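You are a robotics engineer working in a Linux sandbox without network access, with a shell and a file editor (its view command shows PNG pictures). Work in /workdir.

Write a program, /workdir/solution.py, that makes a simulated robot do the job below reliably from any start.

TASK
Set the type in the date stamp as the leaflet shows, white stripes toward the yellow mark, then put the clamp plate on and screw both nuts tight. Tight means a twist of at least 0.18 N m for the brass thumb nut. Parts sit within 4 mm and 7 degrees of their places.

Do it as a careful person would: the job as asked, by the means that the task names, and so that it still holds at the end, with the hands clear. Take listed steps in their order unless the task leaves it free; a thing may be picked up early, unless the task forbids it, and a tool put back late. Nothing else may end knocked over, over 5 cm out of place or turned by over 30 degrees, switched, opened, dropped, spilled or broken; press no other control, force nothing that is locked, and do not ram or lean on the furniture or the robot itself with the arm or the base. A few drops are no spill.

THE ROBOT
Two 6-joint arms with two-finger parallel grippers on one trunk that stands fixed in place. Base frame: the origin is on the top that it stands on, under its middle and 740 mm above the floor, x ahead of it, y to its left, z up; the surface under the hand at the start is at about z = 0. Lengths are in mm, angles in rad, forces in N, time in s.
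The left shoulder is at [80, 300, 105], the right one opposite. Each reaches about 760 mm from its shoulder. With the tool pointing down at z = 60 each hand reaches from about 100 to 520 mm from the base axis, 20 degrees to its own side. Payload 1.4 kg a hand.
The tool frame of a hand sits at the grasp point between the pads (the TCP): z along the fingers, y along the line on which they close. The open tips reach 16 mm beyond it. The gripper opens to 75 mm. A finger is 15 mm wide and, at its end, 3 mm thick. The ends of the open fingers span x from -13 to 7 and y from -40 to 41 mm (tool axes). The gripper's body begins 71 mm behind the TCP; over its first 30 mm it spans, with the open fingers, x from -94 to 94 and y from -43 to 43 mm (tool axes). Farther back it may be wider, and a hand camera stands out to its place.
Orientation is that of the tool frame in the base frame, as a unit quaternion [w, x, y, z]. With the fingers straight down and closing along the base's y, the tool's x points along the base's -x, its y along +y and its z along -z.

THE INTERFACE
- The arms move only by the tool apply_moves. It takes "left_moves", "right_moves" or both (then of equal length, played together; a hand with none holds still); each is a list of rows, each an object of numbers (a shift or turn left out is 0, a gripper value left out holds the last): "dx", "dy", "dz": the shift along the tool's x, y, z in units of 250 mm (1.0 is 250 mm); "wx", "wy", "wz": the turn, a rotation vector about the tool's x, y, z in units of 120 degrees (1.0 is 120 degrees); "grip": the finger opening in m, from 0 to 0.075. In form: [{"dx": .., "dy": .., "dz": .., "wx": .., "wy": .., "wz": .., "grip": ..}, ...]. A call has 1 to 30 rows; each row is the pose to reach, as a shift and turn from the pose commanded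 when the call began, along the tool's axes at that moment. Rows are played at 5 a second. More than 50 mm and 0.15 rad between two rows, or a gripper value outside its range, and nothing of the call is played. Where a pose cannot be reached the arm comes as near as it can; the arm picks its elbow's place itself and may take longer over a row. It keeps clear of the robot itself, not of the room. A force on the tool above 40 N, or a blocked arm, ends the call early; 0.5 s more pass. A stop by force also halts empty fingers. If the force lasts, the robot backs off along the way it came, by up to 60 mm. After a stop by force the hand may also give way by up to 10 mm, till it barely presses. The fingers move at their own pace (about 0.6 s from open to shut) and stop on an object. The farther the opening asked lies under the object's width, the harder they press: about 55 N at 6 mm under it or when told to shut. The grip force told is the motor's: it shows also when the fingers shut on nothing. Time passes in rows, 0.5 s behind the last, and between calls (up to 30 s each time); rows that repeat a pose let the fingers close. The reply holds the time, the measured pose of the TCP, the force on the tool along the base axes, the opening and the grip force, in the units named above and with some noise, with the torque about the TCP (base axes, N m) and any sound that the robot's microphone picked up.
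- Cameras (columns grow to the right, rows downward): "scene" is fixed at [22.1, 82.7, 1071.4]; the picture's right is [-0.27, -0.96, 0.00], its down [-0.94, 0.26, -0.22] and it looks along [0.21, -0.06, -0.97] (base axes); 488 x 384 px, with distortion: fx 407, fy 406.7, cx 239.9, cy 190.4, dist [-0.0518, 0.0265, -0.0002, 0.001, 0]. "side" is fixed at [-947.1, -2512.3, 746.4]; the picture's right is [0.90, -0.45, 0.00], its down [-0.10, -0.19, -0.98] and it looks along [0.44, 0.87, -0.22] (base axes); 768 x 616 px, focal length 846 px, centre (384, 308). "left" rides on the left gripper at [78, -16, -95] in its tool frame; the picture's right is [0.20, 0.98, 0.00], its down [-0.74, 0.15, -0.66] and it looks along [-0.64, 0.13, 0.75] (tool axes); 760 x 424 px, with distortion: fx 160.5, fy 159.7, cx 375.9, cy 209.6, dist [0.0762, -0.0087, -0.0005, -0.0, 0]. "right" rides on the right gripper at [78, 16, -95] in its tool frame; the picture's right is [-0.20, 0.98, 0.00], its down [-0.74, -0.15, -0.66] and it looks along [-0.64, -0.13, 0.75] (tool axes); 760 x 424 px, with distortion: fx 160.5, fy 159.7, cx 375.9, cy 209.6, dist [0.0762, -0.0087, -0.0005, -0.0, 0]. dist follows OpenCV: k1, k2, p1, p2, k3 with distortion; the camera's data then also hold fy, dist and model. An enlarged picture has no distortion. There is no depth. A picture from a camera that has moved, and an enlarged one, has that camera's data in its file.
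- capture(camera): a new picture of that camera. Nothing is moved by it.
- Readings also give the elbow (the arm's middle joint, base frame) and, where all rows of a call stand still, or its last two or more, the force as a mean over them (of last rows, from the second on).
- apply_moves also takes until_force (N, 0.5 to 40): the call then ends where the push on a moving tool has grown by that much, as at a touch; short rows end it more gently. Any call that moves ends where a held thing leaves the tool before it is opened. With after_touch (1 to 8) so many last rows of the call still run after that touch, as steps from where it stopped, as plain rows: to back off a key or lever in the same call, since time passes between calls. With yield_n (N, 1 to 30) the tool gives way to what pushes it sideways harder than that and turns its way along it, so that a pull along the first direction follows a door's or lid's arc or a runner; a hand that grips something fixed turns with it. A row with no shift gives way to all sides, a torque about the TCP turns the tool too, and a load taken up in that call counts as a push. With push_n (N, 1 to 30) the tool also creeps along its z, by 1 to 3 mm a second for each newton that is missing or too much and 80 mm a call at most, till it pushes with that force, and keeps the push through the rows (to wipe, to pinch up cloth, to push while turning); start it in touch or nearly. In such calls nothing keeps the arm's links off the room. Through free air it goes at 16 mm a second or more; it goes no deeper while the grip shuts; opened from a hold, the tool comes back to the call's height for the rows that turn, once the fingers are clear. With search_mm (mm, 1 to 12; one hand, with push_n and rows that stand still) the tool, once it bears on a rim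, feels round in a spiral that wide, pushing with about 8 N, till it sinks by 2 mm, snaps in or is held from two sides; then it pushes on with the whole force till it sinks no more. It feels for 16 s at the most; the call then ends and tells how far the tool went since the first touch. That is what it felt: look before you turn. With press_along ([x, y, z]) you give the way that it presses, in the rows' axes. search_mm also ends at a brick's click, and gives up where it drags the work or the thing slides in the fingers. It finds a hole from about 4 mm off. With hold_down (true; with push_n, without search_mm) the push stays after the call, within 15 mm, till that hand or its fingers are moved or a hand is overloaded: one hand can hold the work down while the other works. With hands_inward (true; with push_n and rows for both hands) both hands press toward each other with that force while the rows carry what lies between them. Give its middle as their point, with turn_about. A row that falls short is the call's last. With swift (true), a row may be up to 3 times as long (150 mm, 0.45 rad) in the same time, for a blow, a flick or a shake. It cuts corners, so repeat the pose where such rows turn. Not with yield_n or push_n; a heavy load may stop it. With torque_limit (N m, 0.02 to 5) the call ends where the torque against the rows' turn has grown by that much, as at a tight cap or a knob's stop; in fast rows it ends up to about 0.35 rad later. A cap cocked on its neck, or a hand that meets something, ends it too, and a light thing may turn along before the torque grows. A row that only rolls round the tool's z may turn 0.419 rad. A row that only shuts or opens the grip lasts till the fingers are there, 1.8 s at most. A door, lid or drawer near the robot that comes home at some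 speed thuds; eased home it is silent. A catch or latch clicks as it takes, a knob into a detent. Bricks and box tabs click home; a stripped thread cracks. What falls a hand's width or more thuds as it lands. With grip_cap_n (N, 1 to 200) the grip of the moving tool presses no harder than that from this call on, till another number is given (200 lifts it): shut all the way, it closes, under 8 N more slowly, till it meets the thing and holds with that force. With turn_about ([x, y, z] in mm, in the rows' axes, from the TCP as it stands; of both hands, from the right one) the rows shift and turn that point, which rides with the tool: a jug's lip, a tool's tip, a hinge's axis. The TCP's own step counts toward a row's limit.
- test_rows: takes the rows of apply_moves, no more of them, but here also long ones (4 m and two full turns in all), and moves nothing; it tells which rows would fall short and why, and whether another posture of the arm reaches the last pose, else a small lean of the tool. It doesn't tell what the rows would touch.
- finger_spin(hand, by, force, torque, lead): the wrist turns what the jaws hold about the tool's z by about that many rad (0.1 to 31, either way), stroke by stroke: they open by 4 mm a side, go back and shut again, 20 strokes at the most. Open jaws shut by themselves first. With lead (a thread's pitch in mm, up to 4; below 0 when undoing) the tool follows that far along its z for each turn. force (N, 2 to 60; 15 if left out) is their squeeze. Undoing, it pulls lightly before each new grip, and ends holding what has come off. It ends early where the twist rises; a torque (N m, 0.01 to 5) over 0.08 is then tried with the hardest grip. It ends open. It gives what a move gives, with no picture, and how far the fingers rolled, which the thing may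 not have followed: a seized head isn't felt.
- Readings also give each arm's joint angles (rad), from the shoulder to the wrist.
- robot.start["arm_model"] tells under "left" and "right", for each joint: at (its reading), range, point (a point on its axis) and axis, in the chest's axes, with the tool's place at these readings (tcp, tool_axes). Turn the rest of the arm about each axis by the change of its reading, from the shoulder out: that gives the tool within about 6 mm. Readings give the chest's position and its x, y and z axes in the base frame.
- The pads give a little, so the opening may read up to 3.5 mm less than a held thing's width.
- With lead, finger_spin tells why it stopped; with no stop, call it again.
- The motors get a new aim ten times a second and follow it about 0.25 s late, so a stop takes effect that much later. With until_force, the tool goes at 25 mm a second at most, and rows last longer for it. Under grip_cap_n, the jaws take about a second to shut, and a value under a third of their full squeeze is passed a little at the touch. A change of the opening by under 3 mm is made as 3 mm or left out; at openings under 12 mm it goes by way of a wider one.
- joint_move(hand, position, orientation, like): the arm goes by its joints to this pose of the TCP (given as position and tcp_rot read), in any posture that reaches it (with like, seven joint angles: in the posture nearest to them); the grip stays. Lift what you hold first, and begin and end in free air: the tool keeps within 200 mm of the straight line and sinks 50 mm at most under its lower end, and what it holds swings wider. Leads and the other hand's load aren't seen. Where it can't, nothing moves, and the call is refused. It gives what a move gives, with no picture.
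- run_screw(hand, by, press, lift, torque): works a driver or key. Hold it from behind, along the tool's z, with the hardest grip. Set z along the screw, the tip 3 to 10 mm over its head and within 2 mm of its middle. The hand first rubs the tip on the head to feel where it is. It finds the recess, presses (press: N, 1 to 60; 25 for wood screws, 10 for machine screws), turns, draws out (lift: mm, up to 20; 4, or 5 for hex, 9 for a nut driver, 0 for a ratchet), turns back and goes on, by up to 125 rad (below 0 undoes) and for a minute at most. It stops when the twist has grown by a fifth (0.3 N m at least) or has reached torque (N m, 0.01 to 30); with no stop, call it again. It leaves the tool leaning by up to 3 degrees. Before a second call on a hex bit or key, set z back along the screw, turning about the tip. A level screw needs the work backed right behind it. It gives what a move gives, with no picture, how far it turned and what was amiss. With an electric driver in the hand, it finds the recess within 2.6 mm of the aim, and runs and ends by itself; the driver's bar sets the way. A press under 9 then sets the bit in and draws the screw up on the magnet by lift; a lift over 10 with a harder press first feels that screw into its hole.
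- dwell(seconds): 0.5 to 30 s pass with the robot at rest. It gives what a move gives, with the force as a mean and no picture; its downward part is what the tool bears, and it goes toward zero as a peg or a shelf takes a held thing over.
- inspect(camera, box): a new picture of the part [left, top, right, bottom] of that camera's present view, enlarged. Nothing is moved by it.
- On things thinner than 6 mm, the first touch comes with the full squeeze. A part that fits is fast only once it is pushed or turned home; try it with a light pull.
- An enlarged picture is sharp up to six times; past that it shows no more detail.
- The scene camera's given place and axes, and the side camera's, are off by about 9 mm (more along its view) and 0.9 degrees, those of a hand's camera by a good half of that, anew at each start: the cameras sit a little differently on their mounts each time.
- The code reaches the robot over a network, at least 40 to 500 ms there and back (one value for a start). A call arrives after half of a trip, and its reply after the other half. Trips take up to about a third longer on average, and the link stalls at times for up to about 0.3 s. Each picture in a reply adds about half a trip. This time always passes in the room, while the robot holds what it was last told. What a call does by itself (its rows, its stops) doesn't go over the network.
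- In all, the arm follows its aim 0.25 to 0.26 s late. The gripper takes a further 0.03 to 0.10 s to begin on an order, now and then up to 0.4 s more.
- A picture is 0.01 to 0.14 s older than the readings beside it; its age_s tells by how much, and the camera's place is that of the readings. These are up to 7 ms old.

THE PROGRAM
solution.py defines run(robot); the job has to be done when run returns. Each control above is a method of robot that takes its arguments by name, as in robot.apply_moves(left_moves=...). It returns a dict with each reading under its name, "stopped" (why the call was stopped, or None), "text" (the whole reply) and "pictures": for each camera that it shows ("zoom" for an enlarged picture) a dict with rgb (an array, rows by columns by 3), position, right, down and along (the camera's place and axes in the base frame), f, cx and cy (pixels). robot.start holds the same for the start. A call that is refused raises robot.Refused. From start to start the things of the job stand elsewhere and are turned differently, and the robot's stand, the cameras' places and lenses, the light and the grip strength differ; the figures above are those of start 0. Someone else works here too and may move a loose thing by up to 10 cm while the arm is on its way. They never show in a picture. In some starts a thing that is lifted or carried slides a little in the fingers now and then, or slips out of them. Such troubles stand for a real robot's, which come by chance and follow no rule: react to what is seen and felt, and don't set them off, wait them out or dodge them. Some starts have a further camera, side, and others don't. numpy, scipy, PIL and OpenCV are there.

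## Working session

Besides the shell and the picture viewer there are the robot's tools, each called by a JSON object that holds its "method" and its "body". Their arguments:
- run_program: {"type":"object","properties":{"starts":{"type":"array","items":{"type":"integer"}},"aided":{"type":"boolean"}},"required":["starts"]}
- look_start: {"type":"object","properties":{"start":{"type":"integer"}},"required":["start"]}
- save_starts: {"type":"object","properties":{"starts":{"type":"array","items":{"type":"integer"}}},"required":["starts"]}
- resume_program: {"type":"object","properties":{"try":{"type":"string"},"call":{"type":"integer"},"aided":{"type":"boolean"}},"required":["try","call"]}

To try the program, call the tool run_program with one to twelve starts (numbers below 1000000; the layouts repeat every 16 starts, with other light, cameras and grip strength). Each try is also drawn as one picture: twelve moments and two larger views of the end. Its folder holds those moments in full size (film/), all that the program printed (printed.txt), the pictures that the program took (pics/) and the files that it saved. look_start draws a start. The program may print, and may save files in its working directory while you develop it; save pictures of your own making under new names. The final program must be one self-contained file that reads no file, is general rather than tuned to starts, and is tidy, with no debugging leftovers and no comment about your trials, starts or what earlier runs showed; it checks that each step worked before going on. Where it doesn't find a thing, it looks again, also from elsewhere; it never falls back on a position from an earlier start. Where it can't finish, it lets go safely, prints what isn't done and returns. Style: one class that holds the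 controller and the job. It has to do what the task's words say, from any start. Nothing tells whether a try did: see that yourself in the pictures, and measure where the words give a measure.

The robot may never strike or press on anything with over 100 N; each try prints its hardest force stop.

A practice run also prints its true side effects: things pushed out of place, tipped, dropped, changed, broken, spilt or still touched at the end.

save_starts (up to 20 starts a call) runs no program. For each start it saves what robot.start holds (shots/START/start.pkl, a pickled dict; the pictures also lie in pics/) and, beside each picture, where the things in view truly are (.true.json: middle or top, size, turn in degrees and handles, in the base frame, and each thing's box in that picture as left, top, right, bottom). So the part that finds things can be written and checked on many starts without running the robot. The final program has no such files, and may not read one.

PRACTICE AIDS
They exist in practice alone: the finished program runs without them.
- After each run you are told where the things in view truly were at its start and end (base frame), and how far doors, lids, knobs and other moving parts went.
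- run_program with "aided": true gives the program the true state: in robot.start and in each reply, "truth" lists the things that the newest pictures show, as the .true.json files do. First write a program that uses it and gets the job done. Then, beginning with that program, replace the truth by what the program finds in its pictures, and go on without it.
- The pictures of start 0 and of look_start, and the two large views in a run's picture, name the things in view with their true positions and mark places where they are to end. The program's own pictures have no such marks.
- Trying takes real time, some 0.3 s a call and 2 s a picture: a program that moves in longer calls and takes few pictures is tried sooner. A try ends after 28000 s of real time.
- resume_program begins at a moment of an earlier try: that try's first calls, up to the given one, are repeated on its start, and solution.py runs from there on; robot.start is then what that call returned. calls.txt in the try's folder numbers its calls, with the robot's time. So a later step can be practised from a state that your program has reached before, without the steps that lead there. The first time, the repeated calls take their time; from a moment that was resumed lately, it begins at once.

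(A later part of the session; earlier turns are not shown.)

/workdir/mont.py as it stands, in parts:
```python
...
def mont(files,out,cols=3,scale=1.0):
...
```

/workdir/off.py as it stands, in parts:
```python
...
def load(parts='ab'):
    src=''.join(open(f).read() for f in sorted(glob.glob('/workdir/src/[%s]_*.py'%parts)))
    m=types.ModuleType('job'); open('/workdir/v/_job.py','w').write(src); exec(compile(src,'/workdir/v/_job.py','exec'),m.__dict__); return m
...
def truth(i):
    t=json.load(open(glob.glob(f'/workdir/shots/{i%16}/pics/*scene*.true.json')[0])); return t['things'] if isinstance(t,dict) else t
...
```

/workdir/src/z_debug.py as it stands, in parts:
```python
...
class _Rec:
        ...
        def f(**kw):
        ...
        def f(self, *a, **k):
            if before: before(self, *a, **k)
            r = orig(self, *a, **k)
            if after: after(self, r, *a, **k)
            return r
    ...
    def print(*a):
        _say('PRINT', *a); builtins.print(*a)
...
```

```bash
cd /workdir; cat off.py; cat dry.py; ls runs; head -c 9000 runs/012_start8/trace.txt
```

```text
# offline helpers: fake robot that crops a stored picture
import sys,pickle,glob,json,numpy as np,cv2,time
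import types
def load(parts='ab'):
    src=''.join(open(f).read() for f in sorted(glob.glob('/workdir/src/[%s]_*.py'%parts)))
    m=types.ModuleType('job'); open('/workdir/v/_job.py','w').write(src); exec(compile(src,'/workdir/v/_job.py','exec'),m.__dict__); return m
np.set_printoptions(precision=2,suppress=True,linewidth=170)
class Fake:
    def __init__(s,start): s.start=start; s.next=None
    def inspect(s,camera,box):
        if s.next is not None: return {'pictures':{'zoom':s.next}}
        p=s.start['pictures'][camera]; K=np.array([[p['f'],0,p['cx']],[0,p['fy'],p['cy']],[0,0,1]])
        return {'pictures':{'zoom':dict(p,rgb=cv2.undistort(p['rgb'],K,np.array(p['dist'],float)))}}
def truth(i):
    t=json.load(open(glob.glob(f'/workdir/shots/{i%16}/pics/*scene*.true.json')[0])); return t['things'] if isinstance(t,dict) else t
def show(view,fits=(),scale=1):
    im=np.clip(view.rgb,0,255).astype(np.uint8)[...,::-1].copy()
    for f in fits:
        if f is not None:
            for p in f.outline.pixel: cv2.circle(im,(int(p[0]*16),int(p[1]*16)),14,(0,255,0),-1,cv2.LINE_AA,4)
    return im
from off import *
from scipy.spatial.transform import Rotation
J=load('abcd')
class Kin:
    class Refused(Exception): pass
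    def __init__(s,start): s.start=start; s.r={k:v for k,v in start.items() if k!='pictures'}; s.r['text']=''; s.r['stopped']=None; s.t=0; s.cmd={}
    def put(s,h,M):
        s.cmd[h]=M; s.r[h+'_position']=M[:3,3]; s.r[h+'_tcp_rot']=np.roll(Rotation.from_matrix(M[:3,:3]).as_quat(),1)
    def joint_move(s,hand,position,orientation,like):
        M=J.pose(position); M[:3,:3]=Rotation.from_quat(np.roll(orientation,-1)).as_matrix(); s.put(hand,M); s.t+=1; return s.r
    def apply_moves(s,left_moves=None,right_moves=None,**k):
        h='left' if left_moves else 'right'; rows=left_moves or right_moves; M0=s.cmd[h]; last=M0
        for r in rows:
            M=J.moved(M0,np.array([r[a] for a in('dx','dy','dz','wx','wy','wz')])*np.repeat([250,np.radians(120)],3)); d=J.between(last,M); last=M
            assert np.linalg.norm(d[:3])<50 and np.linalg.norm(d[3:])<.15,d
            if 'grip' in r: s.r[h+'_finger_gap']=r['grip']*1000 or s.width
        s.put(h,M); s.t+=.7+.2*len(rows); return s.r
def make(i):
    s=pickle.load(open(f'shots/{i}/start.pkl','rb')); R=Kin(s); j=J.DateStampJob(R); tr=truth(i); nuts=iter(j.nuts)
    for a in j.arms: a.lag*=0
    for t in tr:
        M=J.pose(t['centre'][:2]+[0],np.radians(t['yaw'])*J.Z); n=t['name']
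        if 'leaflet' in n: j.leaflet=J.Record(score=1,seen=np.linalg.inv(j.where(j.cameras['scene']))@M); continue
        p=next(nuts) if 'nut' in n else j.holder if 'holder' in n else [p for p in j.parts if p.name==n][0]
        j.attach(p,None,M,[1]*6); p.facing=2
    for p in j.parts:
        if not p.known: print('  (not in truth)',p.name); j.attach(p,None,J.pose((300,100,0)),[1]*6); p.facing=2
    j.map_room(); j.look=lambda *a:True; j.check_hold=lambda a:None; j.close_up=lambda *a:None
    pick=j.pick; j.moves=[]
    def pk(part,g): R.width=g.width; j.moves.append(part.name.replace(' block','')[0:7].replace(' ','')+':'+g.arm.name[0]+'%d'%np.degrees(np.arccos(-(j.where(part)@g.tool)[2,2].clip(-1,1)))); pick(part,g)
    j.pick=pk; return j,R
if __name__=='__main__':
  for i in map(int,sys.argv[1:]) if sys.argv[1:] else range(16):
    t0=time.time(); j,R=make(i)
    try:
        for a in j.arms: j.park(a)
        for a in j.arms*2: st=j.viewpoint([a],j.loose(),np.ones(len(j.loose()))); j.travel(a,st.posture,75); j.park(a)
        for b in j.blocks: j.install(b)
    except RuntimeError as e: print('FAIL',e)
    print(i,'sim %.0f cpu %.0f'%(R.t,time.time()-t0),len(j.moves),' '.join(j.moves),flush=True)
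002_start1
003_start1
004_start1
005_start1
006_start1
007_start1
007_start3
008_start1
009_start16
009_start18
009_start19
009_start20
009_start21
009_start22
009_start23
009_start24
009_start25
009_start26
009_start27
009_start28
010_start1
010_start16
011_start0
011_start1
011_start11
011_start8
012_start0
012_start1
012_start11
012_start8
   1 p1      0.0  leaflet 0.8057603002993349 [ 520.  -70.    0.   -0.    0. -138.]
   1 p1      0.0  > search
   1 p1      0.0  > discover scene
   3 p3      0.0     fit clamp plate scene sup 0.90 share 0.75 surp 4.2 [ 6.5 -0.   2.4 -1.1 -0.2 -1.7]
   4 p4      0.0     fit holder scene sup 0.27 share 1.00 surp 8.4 [26.2 -7.7 52.9  0.1  0.1 -3. ]
   5 p5      0.0     fit holder scene sup 0.25 share 1.00 surp 14.7 [  5.1 -14.8  13.9   0.2  -0.1   0.5]
   6 p6      0.0     fit holder scene sup 0.20 share 0.85 surp 7.2 [31.2 -4.1 35.9 -0.1 -0.2 -4.6]
   7 p7      0.0     fit holder scene sup 0.28 share 0.84 surp 0.7 [-5.  -0.8 -8.8 -0.1 -0.2 -0.8]
   8 p8      0.0     fit red month block scene sup 0.98 share 1.00 surp 1.6 [ 0.4 -0.8 -3.9 -0.9  0.7  0.2]
   8 p8      0.0     fit red month block scene sup 0.89 share 1.00 surp 2.3 [-1.   0.8  0.8  1.   0.5 -0.4]
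   8 p8      0.0     fit red day block scene sup 0.73 share 1.00 surp 15.9 [ 87.3 -16.   15.5   0.    0.5  -2. ]
   8 p8      0.0    identify red [302. 415.  12.] red month block [316.6 423.6  -0.   -0.1   0.1 -37.4] 0
   8 p8      0.0    identify red [305. 350.  12.] None None None
   9 p9      0.0     fit red word block scene sup 1.00 share 1.00 surp 0.3 [ 0.1 -0.   0.5  0.3 -0.3  0.3]
   9 p9      0.0     fit red word block scene sup 0.88 share 1.00 surp 0.9 [-0.6  0.9 -1.4  0.3  0.2 -0.4]
   9 p9      0.0    identify red [322. 352.  12.] red word block [324.4 353.9   0.   -0.1   0.1 -37.2] 0
   9 p9      0.0    identify red [388. 329.  12.] None None None
   9 p9      0.0    identify brass [249. 262.  12.] None None None
  10 p10     0.0     fit red day block scene sup 0.90 share 1.00 surp 0.4 [-2.4  5.8 -9.9  0.2 -0.2 -0.6]
  10 p10     0.0     fit red day block scene sup 0.67 share 1.00 surp 0.4 [-3.  -6.1 10.7  0.2  0.2  0.4]
  10 p10     0.0     fit red month block scene sup 0.53 share 1.00 surp 13.3 [ 15.4 -18.2 -34.2   0.2   0.3   6.4]
  10 p10     0.0    identify red [ 243. -142.   12.] red day block [ 243.8 -140.9   -0.    -0.1    0.   -22.9] 0
  11 p11     0.0     fit blue year block scene sup 1.00 share 1.00 surp 0.6 [-1.6  0.3 -5.  -0.4 -0.1  1.5]
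  11 p11     0.0     fit blue year block scene sup 0.63 share 1.00 surp 5.2 [-42.9   2.4 -14.   -0.7   0.6  -0.2]
  11 p11     0.0     fit blue year block scene sup 0.63 share 1.00 surp 5.2 [ 42.9  -2.4 -14.    0.7  -0.6  -0.2]
  11 p11     0.0    identify blue [571. 433.  12.] blue year block [570.  432.3  -0.    0.1  -0.1 -28.5] 0
  11 p11     0.0     fit blue day block scene sup 0.95 share 1.00 surp 0.6 [-0.5  1.2 -4.5 -0.1 -0.2 -2.9]
  11 p11     0.0     fit blue day block scene sup 0.84 share 1.00 surp 0.5 [ 0.8  1.1  4.2  0.  -0.1  2.7]
  11 p11     0.0    identify blue [519. 386.  12.] blue day block [517.5 385.   -0.   -0.    0.   12.1] 0
  12 p12     0.0     fit blue word block scene sup 0.95 share 1.00 surp 0.2 [ 2.4 -0.4 -5.1  0.1  0.1 -0.8]
  12 p12     0.0     fit blue word block scene sup 0.79 share 1.00 surp 1.7 [-3.4  1.1  4.2 -0.1  0.   0.7]
  12 p12     0.0     fit blue word block scene sup 0.61 share 1.00 surp 6.7 [-33.8   3.3 -19.5  -0.2   0.5   0.4]
  12 p12     0.0    identify blue [121.  32.  12.] blue word block [120.2  33.8  -0.   -0.   -0.   89.2] 0
  12 p12     0.0     fit blue month block scene sup 0.87 share 1.00 surp 0.3 [-0.8  1.7 -3.8  0.2 -0.2  1.4]
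  12 p12     0.0     fit blue month block scene sup 0.73 share 1.00 surp 0.4 [-1.3 -2.2  5.   0.1  0.2 -1.5]
  12 p12     0.0     fit blue month block scene sup 0.49 share 1.00 surp 1.4 [-7.9  4.  -0.5  2.5 -0.1  0. ]
  12 p12     0.0    identify blue [170. -25.  12.] blue month block [170.  -23.6  -0.    0.1   0.1 151.5] 2.0
  13 p13     0.0     fit nut 1 scene sup 0.97 share 1.00 surp 1.3 [ 0.1 -0.  -3.5 -0.1  0.   0. ]
  13 p13     0.0     fit nut 1 scene sup 0.47 share 1.00 surp 1.8 [18.3  0.8 -8.3 -0.2 -0.1  0. ]
  13 p13     0.0    identify brass [269.  24.  12.] nut 1 [269.8  22.4  -0.    0.    0.   -0. ] 0
  17 p17     0.0    identify brass [230. 259.  12.] None None None
  19 p19     0.0    identify brass [230. 259.  12.] None None None
  19 p19     0.0  > park left 0
  21 p19    16.8     follow left [269.3 299.7 181.6] err [-4.5 -0.3  2. ] mrad [ -7. -25.   9.   5.   9.  -9.] [1 0 1 0 1 1] gap 74.9 F [2.6, -1.0, 3.2]
  21 p19    16.8  > park right 0
  23 p19    19.7     follow right [ 270.6 -268.4  180. ] err [-0.8 -0.4  0.4] mrad [-3. -9.  5. -3.  2.  1.] [0 0 1 0 0 0] gap 74.9 F [2.1, 1.1, 2.7]
  23 p19    19.7  > discover scene
  25 p21    19.7     fit holder scene sup 0.24 share 0.97 surp 4.4 [-1.3 -7.9  0.7  0.1 -0.1  1. ]
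  26 p22    19.7     fit holder scene sup 0.61 share 0.39 surp 3.7 [ -8.  -15.2 -23.4   0.2  -0.1   0.5]
  27 p23    19.7     fit holder scene sup 0.22 share 1.00 surp 2.6 [-0.3 -6.2  1.9  0.1  0.   0.3]
  28 p24    19.7     fit holder scene sup 0.15 share 0.39 surp 2.8 [ 7.3 -5.1  9.8 -0.   0.3 -2.1]
  29 p25    19.7     fit red year block scene sup 0.93 share 1.00 surp 0.9 [ 0.5 -0.6 -2.1 -0.   0.1  3. ]
  29 p25    19.7     fit red year block scene sup 0.82 share 1.00 surp 1.1 [ 1.6  0.7  4.   0.  -0.2 -3. ]
  29 p25    19.7     fit red year block scene sup 0.66 share 1.00 surp 11.9 [-49.8  10.8 -11.5  -2.6   1.    0.4]
  29 p25    19.7    identify red [393. 324.  12.] red year block [393.4 324.2  -0.   -0.    0.  -19.5] 0
  29 p25    19.7     fit nut 2 scene sup 0.98 share 1.00 surp 1.1 [ 0.5  0.5 -5.7  0.1 -0.1 -0. ]
  29 p25    19.7     fit nut 2 scene sup 0.45 share 1.00 surp 1.4 [20.3 -1.4 -7.5 -0.3 -0.   0. ]
  29 p25    19.7    identify brass [507. 297.  12.] nut 2 [507.8 295.9  -0.   -0.   -0.    0. ] 0
  29 p25    19.7  > park left 1.1
  30 p25    26.7     follow left [165.5 110.  178.2] err [-0.9 -4.5 -1.4] mrad [-10.  11.  -2. -10.  -8.   9.] [0 1 0 0 0 1] gap 74.9 F [-0.2, 0.4, 0.3]
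  30 p25    26.7  > park right -0.5
  30 p25    26.7  > discover scene
  32 p27    26.7     fit holder scene sup 1.00 share 1.00 surp 2.7 [-4.1  4.8  5.   0.4  0.   1.4]
  32 p27    26.7  > visit 75
  33 p27    33.6     follow left [327.  335.3 107.3] err [1.1 2.3 0.3] mrad [10.  4. -5. -1. -3.  1.] [1 1 1 0 1 0] gap 74.9 F [0.5, -1.1, 0.8]
  34 p28    33.6     fit red year block left sup 0.84 share 1.00 surp 1.6 [ 0.8  2.6 -2.8  1.8  0.5 -2.2]
  34 p28    33.6     fit red year block left sup 0.70 share 1.00 surp 1.7 [ 0.8 -0.9  2.1  2.1  0.1  2.4]
  34 p28    33.6     fit red month block left sup 0.54 share 0.56 surp 4.4 [-13.9  -8.9  -3.3   1.2   0.2  -2.8]
  34 p28    33.6    identify red [412. 334.  12.] red year block [402.3 320.7  -0.   -0.    0.  -19.2] 2.0
  34 p28    33.6    look left red year block True [402.3 320.7  -0.   -0.    0.  -19.2] facing 2.0
  35 p29    33.6    identify blue [560. 410.  12.] None None None
  35 p29    33.6     fit blue year block left sup 0.75 share 0.84 surp 1.0 [-0.6  0.6 -2.7 -0.6  0.2  0.2]
  35 p29    33.6    look left blue year block True [581.  429.9  -0.    0.1  -0.1 -28.3] facing 2.0
  36 p30    33.6     fit red word block left sup 0.88 share 1.00 surp 0.5 [-0.3  0.6  1.1 -0.4 -0.2  0.6]
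  36 p30    33.6     fit red word block left sup 0.63 share 1.00 surp 0.6 [-0.   0.9 -1.   0.4 -0.2 -0.6]
  36 p30    33.6    identify red [337. 351.  12.] red word block [335.5 348.8   0.2   0.    0.  -36.8] 2.0
  36 p30    33.6    look left red word block True [335.5 348.8   0.2   0.    0.  -36.8] facing 2.0
  37 p31    33.6    identify blue [564. 410.  12.] None None None
  37 p31    33.6     fit blue day block left sup 0.99 share 0.81 surp 0.2 [ 0.2 -0.1  0.  -0.1 -0.   0.2]
  37 p31    33.6    look left blue day block True [ 528.4  381.8   -0.     0.    -0.1 -167.4] facing 1.0
  38 p32    33.6     fit fingertips left sup 1.00 share 1.00 surp 6.2 [-6.4  7.4  1.4 -0.3  0.1  0.1]
  38 p32    33.6  > visit 20
  40 p32    45.8     follow left [296.1 -12.2 182. ] err [ 1.9  3.  -0.6] mrad [ 9. -8. 12. -6. -2.  1.] [0 1 0 1 0 1] gap 20.2 F [-0.4, 1.8, -1.3]
  41 p33    45.8     fit red day block left sup 0.86 share 1.00 surp 1.1 [  0.2 -13.3  11.1   0.   -0.4  -1.3]
  41 p33    45.8     fit red day block left sup 0.93 share 1.00 surp 1.2 [-0.  10.9 -8.7  0.4  0.3  0.8]
  41 p33    45.8     fit red day block left sup 0.78 share 1.00 surp 5.7 [ -0.2 -26.5  28.2   0.5   1.3   0.5]
  41 p33    45.8    identify red [ 248. -171.   12.] red day block [ 264.  -149.     0.1   -0.1    0.1  -22.9] 1.0
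  41 p33    45.8    look left red day block True [ 264.  -149.     0.1   -0.1    0.1  -22.9] facing 1.0
  42 p34    45.8     fit blue word block left sup 0.82 share 1.00 surp 0.7 [-0.3  1.   1.  -0.5  0.1 -0.6]
  42 p34    45.8     fit blue word block left sup 0.70 share 1.00 surp 0.4 [-0.4 -1.6 -1.5 -0.3  0.3  0.3]
  42 p34    45.8     fit blue word block left sup 0.40 share 1.00 surp 1.5 [-1.2 -2.2  3.4 -0.  -0.8  0.1]
  42 p34    45.8    identify blue [135.  29.  12.] blue word block [140.9  27.3   0.1   0.    0.  -90.5] 1.0
  42 p34    45.8    look left blue word block True [140.9  27.3   0.1   0.  
```

```bash
cd /workdir; tail -c +9000 runs/012_start8/trace.txt | head -c 9000; python3 -c "
from off import *
for t in truth(8): print(t['name'],t['centre'],t['yaw'])"
```

```text
   0.  -90.5] facing 1.0
  43 p35    45.8     fit blue month block left sup 0.90 share 1.00 surp 0.5 [-0.3 -0.6 -0.7 -0.3  0.1  1.8]
  43 p35    45.8     fit blue month block left sup 0.60 share 1.00 surp 0.5 [-0.7  0.6  0.9 -0.3 -0.1 -1.7]
  43 p35    45.8     fit blue month block left sup 0.33 share 1.00 surp 6.7 [-7.1  2.8 -3.4  2.1 -0.1 -0.1]
  43 p35    45.8    identify blue [188. -32.  12.] blue month block [190.7 -29.9  -0.2   0.1   0.2 151.9] 4.0
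  43 p35    45.8    look left blue month block True [190.7 -29.9  -0.2   0.1   0.2 151.9] facing 4.0
  44 p36    45.8     fit nut 1 left sup 0.92 share 1.00 surp 0.7 [ 1.   1.4  1.3 -0.1  0.   0. ]
  44 p36    45.8     fit nut 1 left sup 0.40 share 1.00 surp 3.0 [ 6.9 -0.3 -5.2 -0.2 -0.  -0. ]
  44 p36    45.8    identify brass [292.  19.  12.] nut 1 [290.1  17.1   0.1  -0.    0.   -0. ] 0
  44 p36    45.8    look left nut 1 True [290.1  17.1   0.1  -0.    0.   -0. ] facing 0
  45 p37    45.8     fit fingertips left sup 0.95 share 1.00 surp 0.7 [ 0.1 -0.  -0.  -0.2  0.  -0.1]
  45 p37    45.8  > park left
  46 p37    54.5     follow left [274.4 299.9 177.7] err [ 0.6 -0.1 -1.9] mrad [-0.  9.  1. -0. -1.  1.] [1 0 1 1 1 0] gap 20.2 F [2.3, -0.4, 2.7]
  46 p37    54.5  > visit 75
  47 p37    58.3     follow right [234.5 115.  101.5] err [-2.8 -0.1 -1. ] mrad [ 7.  1.  1.  6. -6.  6.] [1 1 0 0 0 1] gap 74.9 F [-1.8, -6.2, -2.5]
  48 p38    58.3     fit red day block right sup 0.65 share 0.66 surp 22.7 [ 46.3  62.5 -41.1 -11.8   6.   -0.5]
  48 p38    58.3     fit red month block right sup 0.93 share 0.66 surp 8.1 [  0.  -25.4 -40.6   4.1   1.3  -0.9]
  48 p38    58.3     fit red month block right sup 0.93 share 0.66 surp 7.9 [ -0.1  24.8 -39.6  -3.9  -1.3  -0.9]
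  48 p38    58.3    identify red [318. 359.  12.] red month block [349.  394.4   9.8  91.7 -29.7 -27.2] 0
  48 p38    58.3    look right red month block True [349.  394.4   9.8  91.7 -29.7 -27.2] facing 0
  49 p39    58.3     fit red word block right sup 0.70 share 1.00 surp 15.3 [ -8.5 -74.2 -41.4   0.2   0.2   1.3]
  49 p39    58.3     fit red word block right sup 0.71 share 0.96 surp 14.6 [-0.7 -8.7 -9.6  0.8  2.9  1.6]
  49 p39    58.3     fit red word block right sup 0.71 share 0.96 surp 14.7 [ 0.7  8.7 -9.5 -0.8 -2.9  1.6]
  49 p39    58.3    identify red [345. 319.  12.] None None None
  49 p39    58.3     fit red day block right None
  49 p39    58.3     fit red month block right sup 0.96 share 0.56 surp 15.3 [  1.3 -86.3 -41.9   0.3  -0.1   1.4]
  49 p39    58.3     fit red month block right sup 0.96 share 0.56 surp 5.1 [ 0.3 -0.7  2.4  0.3  1.6 -0.1]
  49 p39    58.3    identify red [336. 380.  12.] red month block [290.2 375.1  -1.2   0.4  -0.1 153. ] 1.0
  49 p39    58.3     fit red word block right sup 0.23 share 1.00 surp 0.4 [-5.  -2.9  0.1 -0.1 -0.1  0.9]
  49 p39    58.3    look right red word block False [343.2 347.    0.1   0.1   0.  -36.8] facing 2.0
  50 p40    58.3    identify red [397. 291.  12.] None None None
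  50 p40    58.3    identify red [334. 317.  12.] None None None
  50 p40    58.3     fit red year block right sup 0.29 share 0.75 surp 2.0 [11.7  2.7  1.4  0.2 -0.3  0. ]
  50 p40    58.3    look right red year block False [411.6 319.2  -0.1   0.   -0.1 -19.1] facing 2.0
  51 p41    58.3     fit holder right sup 0.14 share 0.85 surp 0.5 [-9.2  3.2  0.3  0.  -0.  -1.2]
  51 p41    58.3    look right holder False [ 249.8  222.     0.2   -0.     0.1 -178.3] facing 2.0
  52 p42    58.3     fit fingertips right sup 0.16 share 1.00 surp 1.7 [ 4.8  0.8 -3.3 -0.   0.   0. ]
  52 p42    58.3  > visit 75
  53 p42    63.9     follow right [260.8 181.6 102.7] err [-0.3 -1.4  3.7] mrad [-3. -7. -4. 11.  8. -1.] [1 1 0 0 0 1] gap 74.9 F [-0.5, -5.1, 1.1]
  54 p43    63.9    identify red [342. 391.  12.] None None None
  54 p43    63.9     fit red month block right sup 0.00 share 1.00 surp 0.0 [-0.  0.  0. -0.  0.  0.]
  54 p43    63.9    look right red month block False [290.2 375.1  -1.2   0.4  -0.1 153. ] facing 1.0
  55 p44    63.9     fit red year block right sup 0.69 share 0.75 surp 9.6 [ 0.5  5.2  3.8  0.8  2.1 -1.4]
  55 p44    63.9     fit red year block right sup 0.74 share 0.71 surp 14.0 [  8.2 -21.    5.5  -4.2  -2.4   0.9]
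  55 p44    63.9     fit red year block right sup 0.74 share 0.71 surp 14.0 [-8.2 21.   5.5  4.2  2.4  0.9]
  55 p44    63.9    identify red [366. 408.  12.] None None None
  55 p44    63.9    identify red [414. 340.  12.] None None None
  55 p44    63.9     fit red word block right sup 0.34 share 1.00 surp 16.2 [-16.6   9.8  17.8   1.3   0.2   1.3]
  55 p44    63.9    look right red word block False [343.2 347.    0.1   0.1   0.  -36.8] facing 2.0
  56 p45    63.9    identify red [419. 341.  12.] None None None
  56 p45    63.9    identify red [386. 411.  12.] None None None
  56 p45    63.9     fit red year block right sup 0.28 share 0.74 surp 5.5 [-21.3  18.7   3.6   0.8   0.1   2.1]
  56 p45    63.9    look right red year block False [411.6 319.2  -0.1   0.   -0.1 -19.1] facing 2.0
  57 p46    63.9     fit nut 1 right sup 0.06 share 1.00 surp 1.3 [-9.3 -5.3  2.4 -0.2  0.1 -0.3]
  57 p46    63.9    look right nut 1 False [290.3  17.    0.1  -0.    0.   -0. ] facing 0
  58 p47    63.9     fit fingertips right sup 0.29 share 1.00 surp 8.3 [-11.7   2.8  -4.7  -0.1  -0.2  -0. ]
  58 p47    63.9  > visit 75
  59 p47    69.9     follow right [380.9 101.2 146.6] err [ 1.5 -0.1 -7.4] mrad [  1.   8.  14. -12.  -9.  -2.] [0 1 0 1 1 0] gap 74.9 F [-7.8, -9.9, -3.7]
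  60 p48    69.9    identify red [406. 344.  12.] None None None
  60 p48    69.9    identify red [330. 373.  12.] None None None
  60 p48    69.9     fit red year block right sup 0.43 share 1.00 surp 8.6 [-20.3  27.3  -2.1   1.3   0.2   2.5]
  60 p48    69.9    look right red year block False [411.6 319.2  -0.1   0.   -0.1 -19.1] facing 2.0
  61 p49    69.9    identify red [406. 342.  12.] None None None
  61 p49    69.9     fit red word block right sup 0.51 share 0.71 surp 11.8 [-32.2 -10.1  -3.5   0.2  -1.4   6. ]
  61 p49    69.9    look right red word block False [343.2 347.    0.1   0.1   0.  -36.8] facing 2.0
  62 p50    69.9     fit red month block right sup 0.25 share 1.00 surp 2.8 [ 1.3  8.3 -9.1  0.9 -0.2 -0.1]
  62 p50    69.9    look right red month block False [290.2 375.1  -1.2   0.4  -0.1 153. ] facing 1.0
  63 p51    69.9     fit clamp plate right sup 0.03 share 0.36 surp 20.5 [ -7.7 -60.4   7.   -0.6  -0.2  -6.3]
  63 p51    69.9    look right clamp plate False [438.1  57.6   0.1  -0.2  -0.1  46.1] facing 0
  64 p52    69.9     fit fingertips right sup 0.16 share 1.00 surp 1.8 [ 4.8  0.8 -3.4 -0.   0.   0. ]
  64 p52    69.9  > visit 75
  65 p52    75.3     follow right [249.8 160.3 157.3] err [ 15.7 -11.8 -15.3] mrad [-30.  17.  16.  17. -24.  15.] [1 0 1 0 0 1] gap 74.6 F [3.4, -2.7, -2.8]
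  66 p53    75.3    identify red [334. 380.  12.] None None None
  66 p53    75.3    identify red [348. 310.  12.] None None None
  66 p53    75.3     fit red month block right sup 0.00 share 1.00 surp 0.0 [-0.  0.  0.  0.  0. -0.]
  66 p53    75.3    look right red month block False [290.2 375.1  -1.2   0.4  -0.1 153. ] facing 1.0
  67 p54    75.3     fit red year block right sup 0.83 share 0.66 surp 13.5 [  0.9 -17.8   8.7  -0.4  -1.8   3.8]
  67 p54    75.3     fit red year block right sup 0.74 share 0.59 surp 8.0 [ 1.   1.1 -0.4  2.3  1.8  0.7]
  67 p54    75.3     fit red year block right sup 0.73 share 0.59 surp 10.1 [-1.1 -1.5 -0.3 -3.6 -2.   0.8]
  67 p54    75.3    identify red [338. 384.  12.] red year block [324.4 367.    0.   -0.3   0.1 153.8] 1.0
  67 p54    75.3    identify red [375. 318.  12.] None None None
  67 p54    75.3     fit red word block right sup 0.01 share 0.64 surp 0.0 [-0.4  1.3  0.   0.1  0.   0. ]
  67 p54    75.3    look right red word block False [343.2 347.    0.1   0.1   0.  -36.8] facing 2.0
  68 p55    75.3     fit red month block right None
  68 p55    75.3     fit red year block right sup 0.60 share 0.28 surp 4.4 [ 8.3 10.6  0.7 -1.2 -0.1  0. ]
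  68 p55    75.3     fit red year block right sup 0.60 share 0.28 surp 4.4 [ -8.3 -10.6   0.7   1.2   0.1   0. ]
  68 p55    75.3    identify red [326. 375.  12.] None None None
  68 p55    75.3    identify red [359. 311.  12.] None None None
  68 p55    75.3     fit red year block right sup 0.77 share 0.30 surp 0.1 [ 0.1  0.6  0.2  0.   0.  -0.1]
  68 p55    75.3    look right red year block True [324.2 366.6   0.   -0.3   0.1 153.7] facing 2.0
  69 p56    75.3     fit clamp plate right sup 0.00 share 0.98 surp 0.0 [ 0.  0.  0. -0.  0.  0.]
  69 p56    75.3    look right clamp plate False [438.1  57.6   0.1  -0.2  -0.1  46.1] facing 0
  70 p57    75.3     fit fingertips right sup 0.17 share 1.00 surp 2.4 [ 5.4  1.4 -3.9  0.   0.   0. ]
  70 p57    75.3  > visit 75
  71 p57    81.1     follow right [172.8 207.7 130.5] err [-9.3  9.   9. ] mrad [ 15.  -4. -14. -21.  21. -23.] [1 0 1 0 0 1] gap 74.9 F [1.4, 4.0, 1.1]
  72 p58    81.1     fittype holder [252.0, 220.0, 24.0] -178.0
red word block [345.0, 345.0, 17.0] -37.0
red day block [269.0, -150.0, 17.0] -23.0
red month block [339.0, 415.0, 17.0] 143.0
red year block [413.0, 317.0, 17.0] -19.0
blue word block [145.0, 26.0, 17.0] -90.0
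blue day block [536.0, 379.0, 17.0] -167.0
blue month block [194.0, -31.0, 17.0] 152.0
blue year block [588.0, 426.0, 17.0] -28.0
clamp plate [441.0, 57.0, 4.0] 46.0
brass thumb nut [527.0, 290.0, 7.0] -5.0
brass thumb nut [293.0, 16.0, 7.0] -46.0
date stamp leaflet [551.0, -56.0, 133.0] -135.0
```

```bash
cd /workdir; ls runs/012_start8/pics | head -50 | tail -16; cat mont.py; python3 mont.py v/m.png 2 1 runs/012_start8/pics/038_zoom.png runs/012_start8/pics/039_zoom.png runs/012_start8/pics/040_zoom.png runs/012_start8/pics/042_zoom.png
```

```text
015_zoom.json
015_zoom.png
017_zoom.json
017_zoom.png
018_zoom.json
018_zoom.png
019_zoom.json
019_zoom.png
020_zoom.json
020_zoom.png
021_zoom.json
021_zoom.png
027_zoom.json
027_zoom.png
028_zoom.json
028_zoom.png
import sys, cv2, numpy as np
def mont(files,out,cols=3,scale=1.0):
    ims=[cv2.imread(f) if isinstance(f,str) else f for f in files]
    ims=[cv2.resize(i,None,fx=scale,fy=scale,interpolation=cv2.INTER_AREA if scale<1 else cv2.INTER_CUBIC) for i in ims]
    H=max(i.shape[0] for i in ims); W=max(i.shape[1] for i in ims)
    rows=(len(ims)+cols-1)//cols
    M=np.zeros((rows*H,cols*W,3),np.uint8)
    for j,i in enumerate(ims):
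        M[(j//cols)*H:(j//cols)*H+i.shape[0],(j%cols)*W:(j%cols)*W+i.shape[1]]=i
    cv2.imwrite(out,M)
if __name__=='__main__':
    mont(sys.argv[4:],sys.argv[1],int(sys.argv[2]),float(sys.argv[3]))[ WARN:0@0.009] global loadsave.cpp:275 findDecoder imread_('runs/012_start8/pics/038_zoom.png'): can't open/read file: check file path/integrity
[ WARN:0@0.009] global loadsave.cpp:275 findDecoder imread_('runs/012_start8/pics/039_zoom.png'): can't open/read file: check file path/integrity
Traceback (most recent call last):
  File "/workdir/mont.py", line 12, in <module>
    mont(sys.argv[4:],sys.argv[1],int(sys.argv[2]),float(sys.argv[3]))
    ~~~~^^^^^^^^^^^^^^^^^^^^^^^^^^^^^^^^^^^^^^^^^^^^^^^^^^^^^^^^^^^^^^
  File "/workdir/mont.py", line 4, in mont
    ims=[cv2.resize(i,None,fx=scale,fy=scale,interpolation=cv2.INTER_AREA if scale<1 else cv2.INTER_CUBIC) for i in ims]
         ~~~~~~~~~~^^^^^^^^^^^^^^^^^^^^^^^^^^^^^^^^^^^^^^^^^^^^^^^^^^^^^^^^^^^^^^^^^^^^^^^^^^^^^^^^^^^^^^^
cv2.error: OpenCV(4.12.0) /io/opencv/modules/imgproc/src/resize.cpp:4208: error: (-215:Assertion failed) !ssize.empty() in function 'resize'
```

View /workdir/v/m.png

```text
The path /workdir/v/m.png does not exist. Please provide a valid path.
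```

```bash
cd /workdir; ls runs/012_start8/pics | grep png | tr '\n' ' '; ls runs/012_start8/pics | wc -l; ls runs/012_start1/pics | grep png | tr '\n' ' '; du -sh runs; df -h /workdir
```

```text
000_left.png 000_right.png 000_scene.png 000_side.png 001_zoom.png 002_zoom.png 003_zoom.png 004_zoom.png 005_zoom.png 006_zoom.png 007_zoom.png 009_zoom.png 010_zoom.png 011_zoom.png 012_zoom.png 013_zoom.png 014_zoom.png 015_zoom.png 017_zoom.png 018_zoom.png 019_zoom.png 020_zoom.png 021_zoom.png 027_zoom.png 028_zoom.png 029_zoom.png 030_zoom.png 032_zoom.png 033_zoom.png 035_zoom.png 036_zoom.png 040_zoom.png 041_zoom.png 042_zoom.png 043_zoom.png 044_zoom.png 048_zoom.png 049_zoom.png 050_zoom.png 051_zoom.png 053_zoom.png 057_zoom.png 058_zoom.png 059_zoom.png 061_zoom.png 062_zoom.png 064_zoom.png 065_zoom.png 066_zoom.png 068_zoom.png 069_zoom.png 071_zoom.png 072_zoom.png 074_zoom.png 075_zoom.png 076_zoom.png 078_zoom.png 079_zoom.png 081_zoom.png 082_zoom.png 083_zoom.png 085_zoom.png 087_zoom.png 088_zoom.png 089_zoom.png 090_zoom.png 094_zoom.png 096_zoom.png 097_zoom.png 099_zoom.png 100_zoom.png 101_zoom.png 102_zoom.png 103_zoom.png 106_zoom.png 107_zoom.png 109_zoom.png 110_zoom.png 113_zoom.png 115_zoom.png 116_zoom.png 117_zoom.png 120_zoom.png 122_zoom.png 125_zoom.png 129_zoom.png 131_zoom.png 132_zoom.png 133_zoom.png 134_zoom.png 135_zoom.png 138_zoom.png 139_zoom.png 141_zoom.png 143_zoom.png 146_zoom.png 147_zoom.png 148_zoom.png 150_zoom.png 152_zoom.png 155_zoom.png 157_zoom.png 159_zoom.png 160_zoom.png 161_zoom.png 162_zoom.png 163_zoom.png 167_zoom.png 168_zoom.png 170_zoom.png 173_zoom.png 175_zoom.png 176_zoom.png 177_zoom.png 179_zoom.png 182_zoom.png 184_zoom.png 186_zoom.png 187_zoom.png 188_zoom.png 189_zoom.png 190_zoom.png 194_zoom.png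 195_zoom.png 197_zoom.png 199_zoom.png 202_zoom.png 203_zoom.png 204_zoom.png 205_zoom.png 206_zoom.png 207_zoom.png 209_zoom.png 210_zoom.png 212_zoom.png 216_zoom.png 218_zoom.png 219_zoom.png 220_zoom.png 221_zoom.png 222_zoom.png 225_zoom.png 226_zoom.png 228_zoom.png 230_zoom.png 232_zoom.png 233_zoom.png 234_zoom.png 237_zoom.png 239_zoom.png 241_zoom.png 242_zoom.png 243_zoom.png 244_zoom.png 245_zoom.png 246_zoom.png 247_zoom.png 248_zoom.png 251_zoom.png 252_zoom.png 254_zoom.png 257_zoom.png 259_zoom.png 260_zoom.png 261_zoom.png 262_zoom.png 264_zoom.png 266_zoom.png 267_zoom.png 269_zoom.png 272_zoom.png 275_zoom.png 276_zoom.png 277_zoom.png 278_zoom.png 279_zoom.png 281_zoom.png 282_zoom.png 284_zoom.png 286_zoom.png 288_zoom.png 289_zoom.png 291_zoom.png 293_zoom.png 295_zoom.png 297_zoom.png 298_zoom.png 299_zoom.png 301_zoom.png 378
000_left.png 000_right.png 000_scene.png 000_side.png 001_zoom.png 002_zoom.png 003_zoom.png 004_zoom.png 005_zoom.png 006_zoom.png 007_zoom.png 008_zoom.png 009_zoom.png 010_zoom.png 012_zoom.png 013_zoom.png 014_zoom.png 015_zoom.png 016_zoom.png 017_zoom.png 023_zoom.png 024_zoom.png 025_zoom.png 026_zoom.png 027_zoom.png 028_zoom.png 029_zoom.png 031_zoom.png 034_zoom.png 035_zoom.png 037_zoom.png 038_zoom.png 039_zoom.png 040_zoom.png 041_zoom.png 042_zoom.png 043_zoom.png 044_zoom.png 048_zoom.png 049_zoom.png 050_zoom.png 051_zoom.png 052_zoom.png 054_zoom.png 055_zoom.png 056_zoom.png 057_zoom.png 058_zoom.png 059_zoom.png 060_zoom.png 061_zoom.png 062_zoom.png 065_zoom.png 066_zoom.png 067_zoom.png 068_zoom.png 069_zoom.png 070_zoom.png 071_zoom.png 072_zoom.png 073_zoom.png 074_zoom.png 075_zoom.png 076_zoom.png 079_zoom.png 080_zoom.png 083_zoom.png 084_zoom.png 085_zoom.png 086_zoom.png 087_zoom.png 090_zoom.png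 091_zoom.png 092_zoom.png 093_zoom.png 094_zoom.png 098_zoom.png 099_zoom.png 100_zoom.png 101_zoom.png 102_zoom.png 105_zoom.png 106_zoom.png 107_zoom.png 108_zoom.png 109_zoom.png 113_zoom.png 120_zoom.png 124_zoom.png 125_zoom.png 129_zoom.png 130_zoom.png 136_zoom.png 137_zoom.png 143_zoom.png 150_zoom.png 152_zoom.png 153_zoom.png 157_zoom.png 158_zoom.png 162_zoom.png 163_zoom.png 168_zoom.png 169_zoom.png 174_zoom.png 175_zoom.png 181_zoom.png 182_zoom.png 185_zoom.png 192_zoom.png 194_zoom.png 195_zoom.png 199_zoom.png 200_zoom.png 204_zoom.png 205_zoom.png 211_zoom.png 212_zoom.png 214_zoom.png 221_zoom.png 223_zoom.png 224_zoom.png 228_zoom.png 229_zoom.png 233_zoom.png 234_zoom.png 239_zoom.png 240_zoom.png 244_zoom.png 245_zoom.png 251_zoom.png 252_zoom.png 256_zoom.png 258_zoom.png 265_zoom.png 267_zoom.png 268_zoom.png 271_zoom.png 272_zoom.png 278_zoom.png 279_zoom.png 282_zoom.png 289_zoom.png 291_zoom.png 292_zoom.png 295_zoom.png 296_zoom.png 301_zoom.png 302_zoom.png 306_zoom.png 307_zoom.png 312_zoom.png 313_zoom.png 316_zoom.png 322_zoom.png 324_zoom.png 325_zoom.png 328_zoom.png 329_zoom.png 333_zoom.png 334_zoom.png 337_zoom.png 338_zoom.png 342_zoom.png 343_zoom.png 347_zoom.png 348_zoom.png 354_zoom.png 355_zoom.png 358_zoom.png 365_zoom.png 367_zoom.png 375_zoom.png 381_zoom.png 383_zoom.png 384_zoom.png 387_zoom.png 388_zoom.png 394_zoom.png 395_zoom.png 1003M	runs
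Filesystem      Size  Used Avail Use% Mounted on
/dev/vda        252G  2.5G   79G   4% /
```

```bash
cd /workdir; python3 mont.py v/m.png 2 1 runs/012_start8/pics/040_zoom.png runs/012_start8/pics/041_zoom.png runs/012_start8/pics/042_zoom.png runs/012_start8/pics/043_zoom.png
```

```text
(no output)
```

View /workdir/v/m.png

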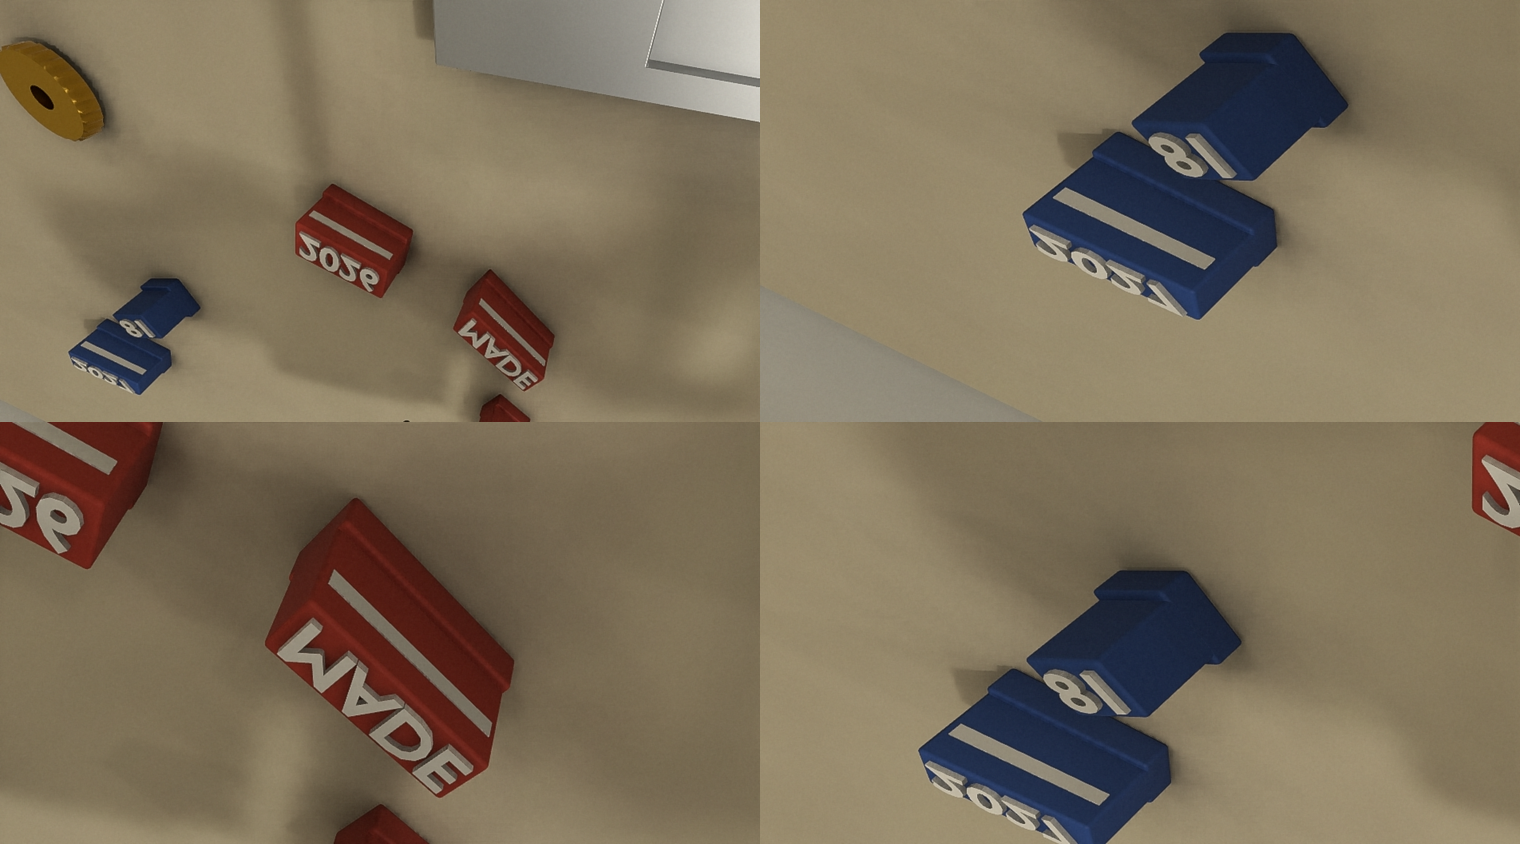

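```bash
cd /workdir; cat > pv.py <<'E'
# python3 pv.py run p1 p2 ... : montage of pictures (trace numbering) with fitted outlines -> v/m.png
import sys,glob,pickle,cv2,numpy as np
from mont import mont
run=sys.argv[1]; run=run if run.startswith('runs') else 'runs/'+run
fs=sorted(glob.glob(run+'/pics/*_zoom.png'),key=lambda f:int(f.split('/')[-1].split('_')[0]))
log,fits=pickle.load(open(run+'/log.pkl','rb'))
n=sum(e[0]=='inspect' for e in log); fs=fs[len(fs)-n:] if len(fs)>n else fs
ims=[]; plain='-n' in sys.argv; sc=[float(a[2:]) for a in sys.argv if a.startswith('-s')]
for p in [int(a) for a in sys.argv[2:] if a[0]!='-']:
    im=cv2.imread(fs[p-1])
    for k,name,px,ok in ([] if plain else fits or []):
        if k==p:
            for q in px: cv2.circle(im,(int(q[0]*16),int(q[1]*16)),16,(0,255,0) if ok else (255,0,255),-1,cv2.LINE_AA,4)
    cv2.putText(im,'p%d'%p,(5,20),0,0.7,(255,255,255),2); ims.append(im)
print(n,len(fs))
mont(ims,'v/m.png',min(len(ims),2 if len(ims)<=4 else 3),sc[0] if sc else 1 if len(ims)<=2 else 0.8 if len(ims)<=4 else 0.6)
E
python3 pv.py 012_start8 38 39 40 42
```

```text
185 185
```

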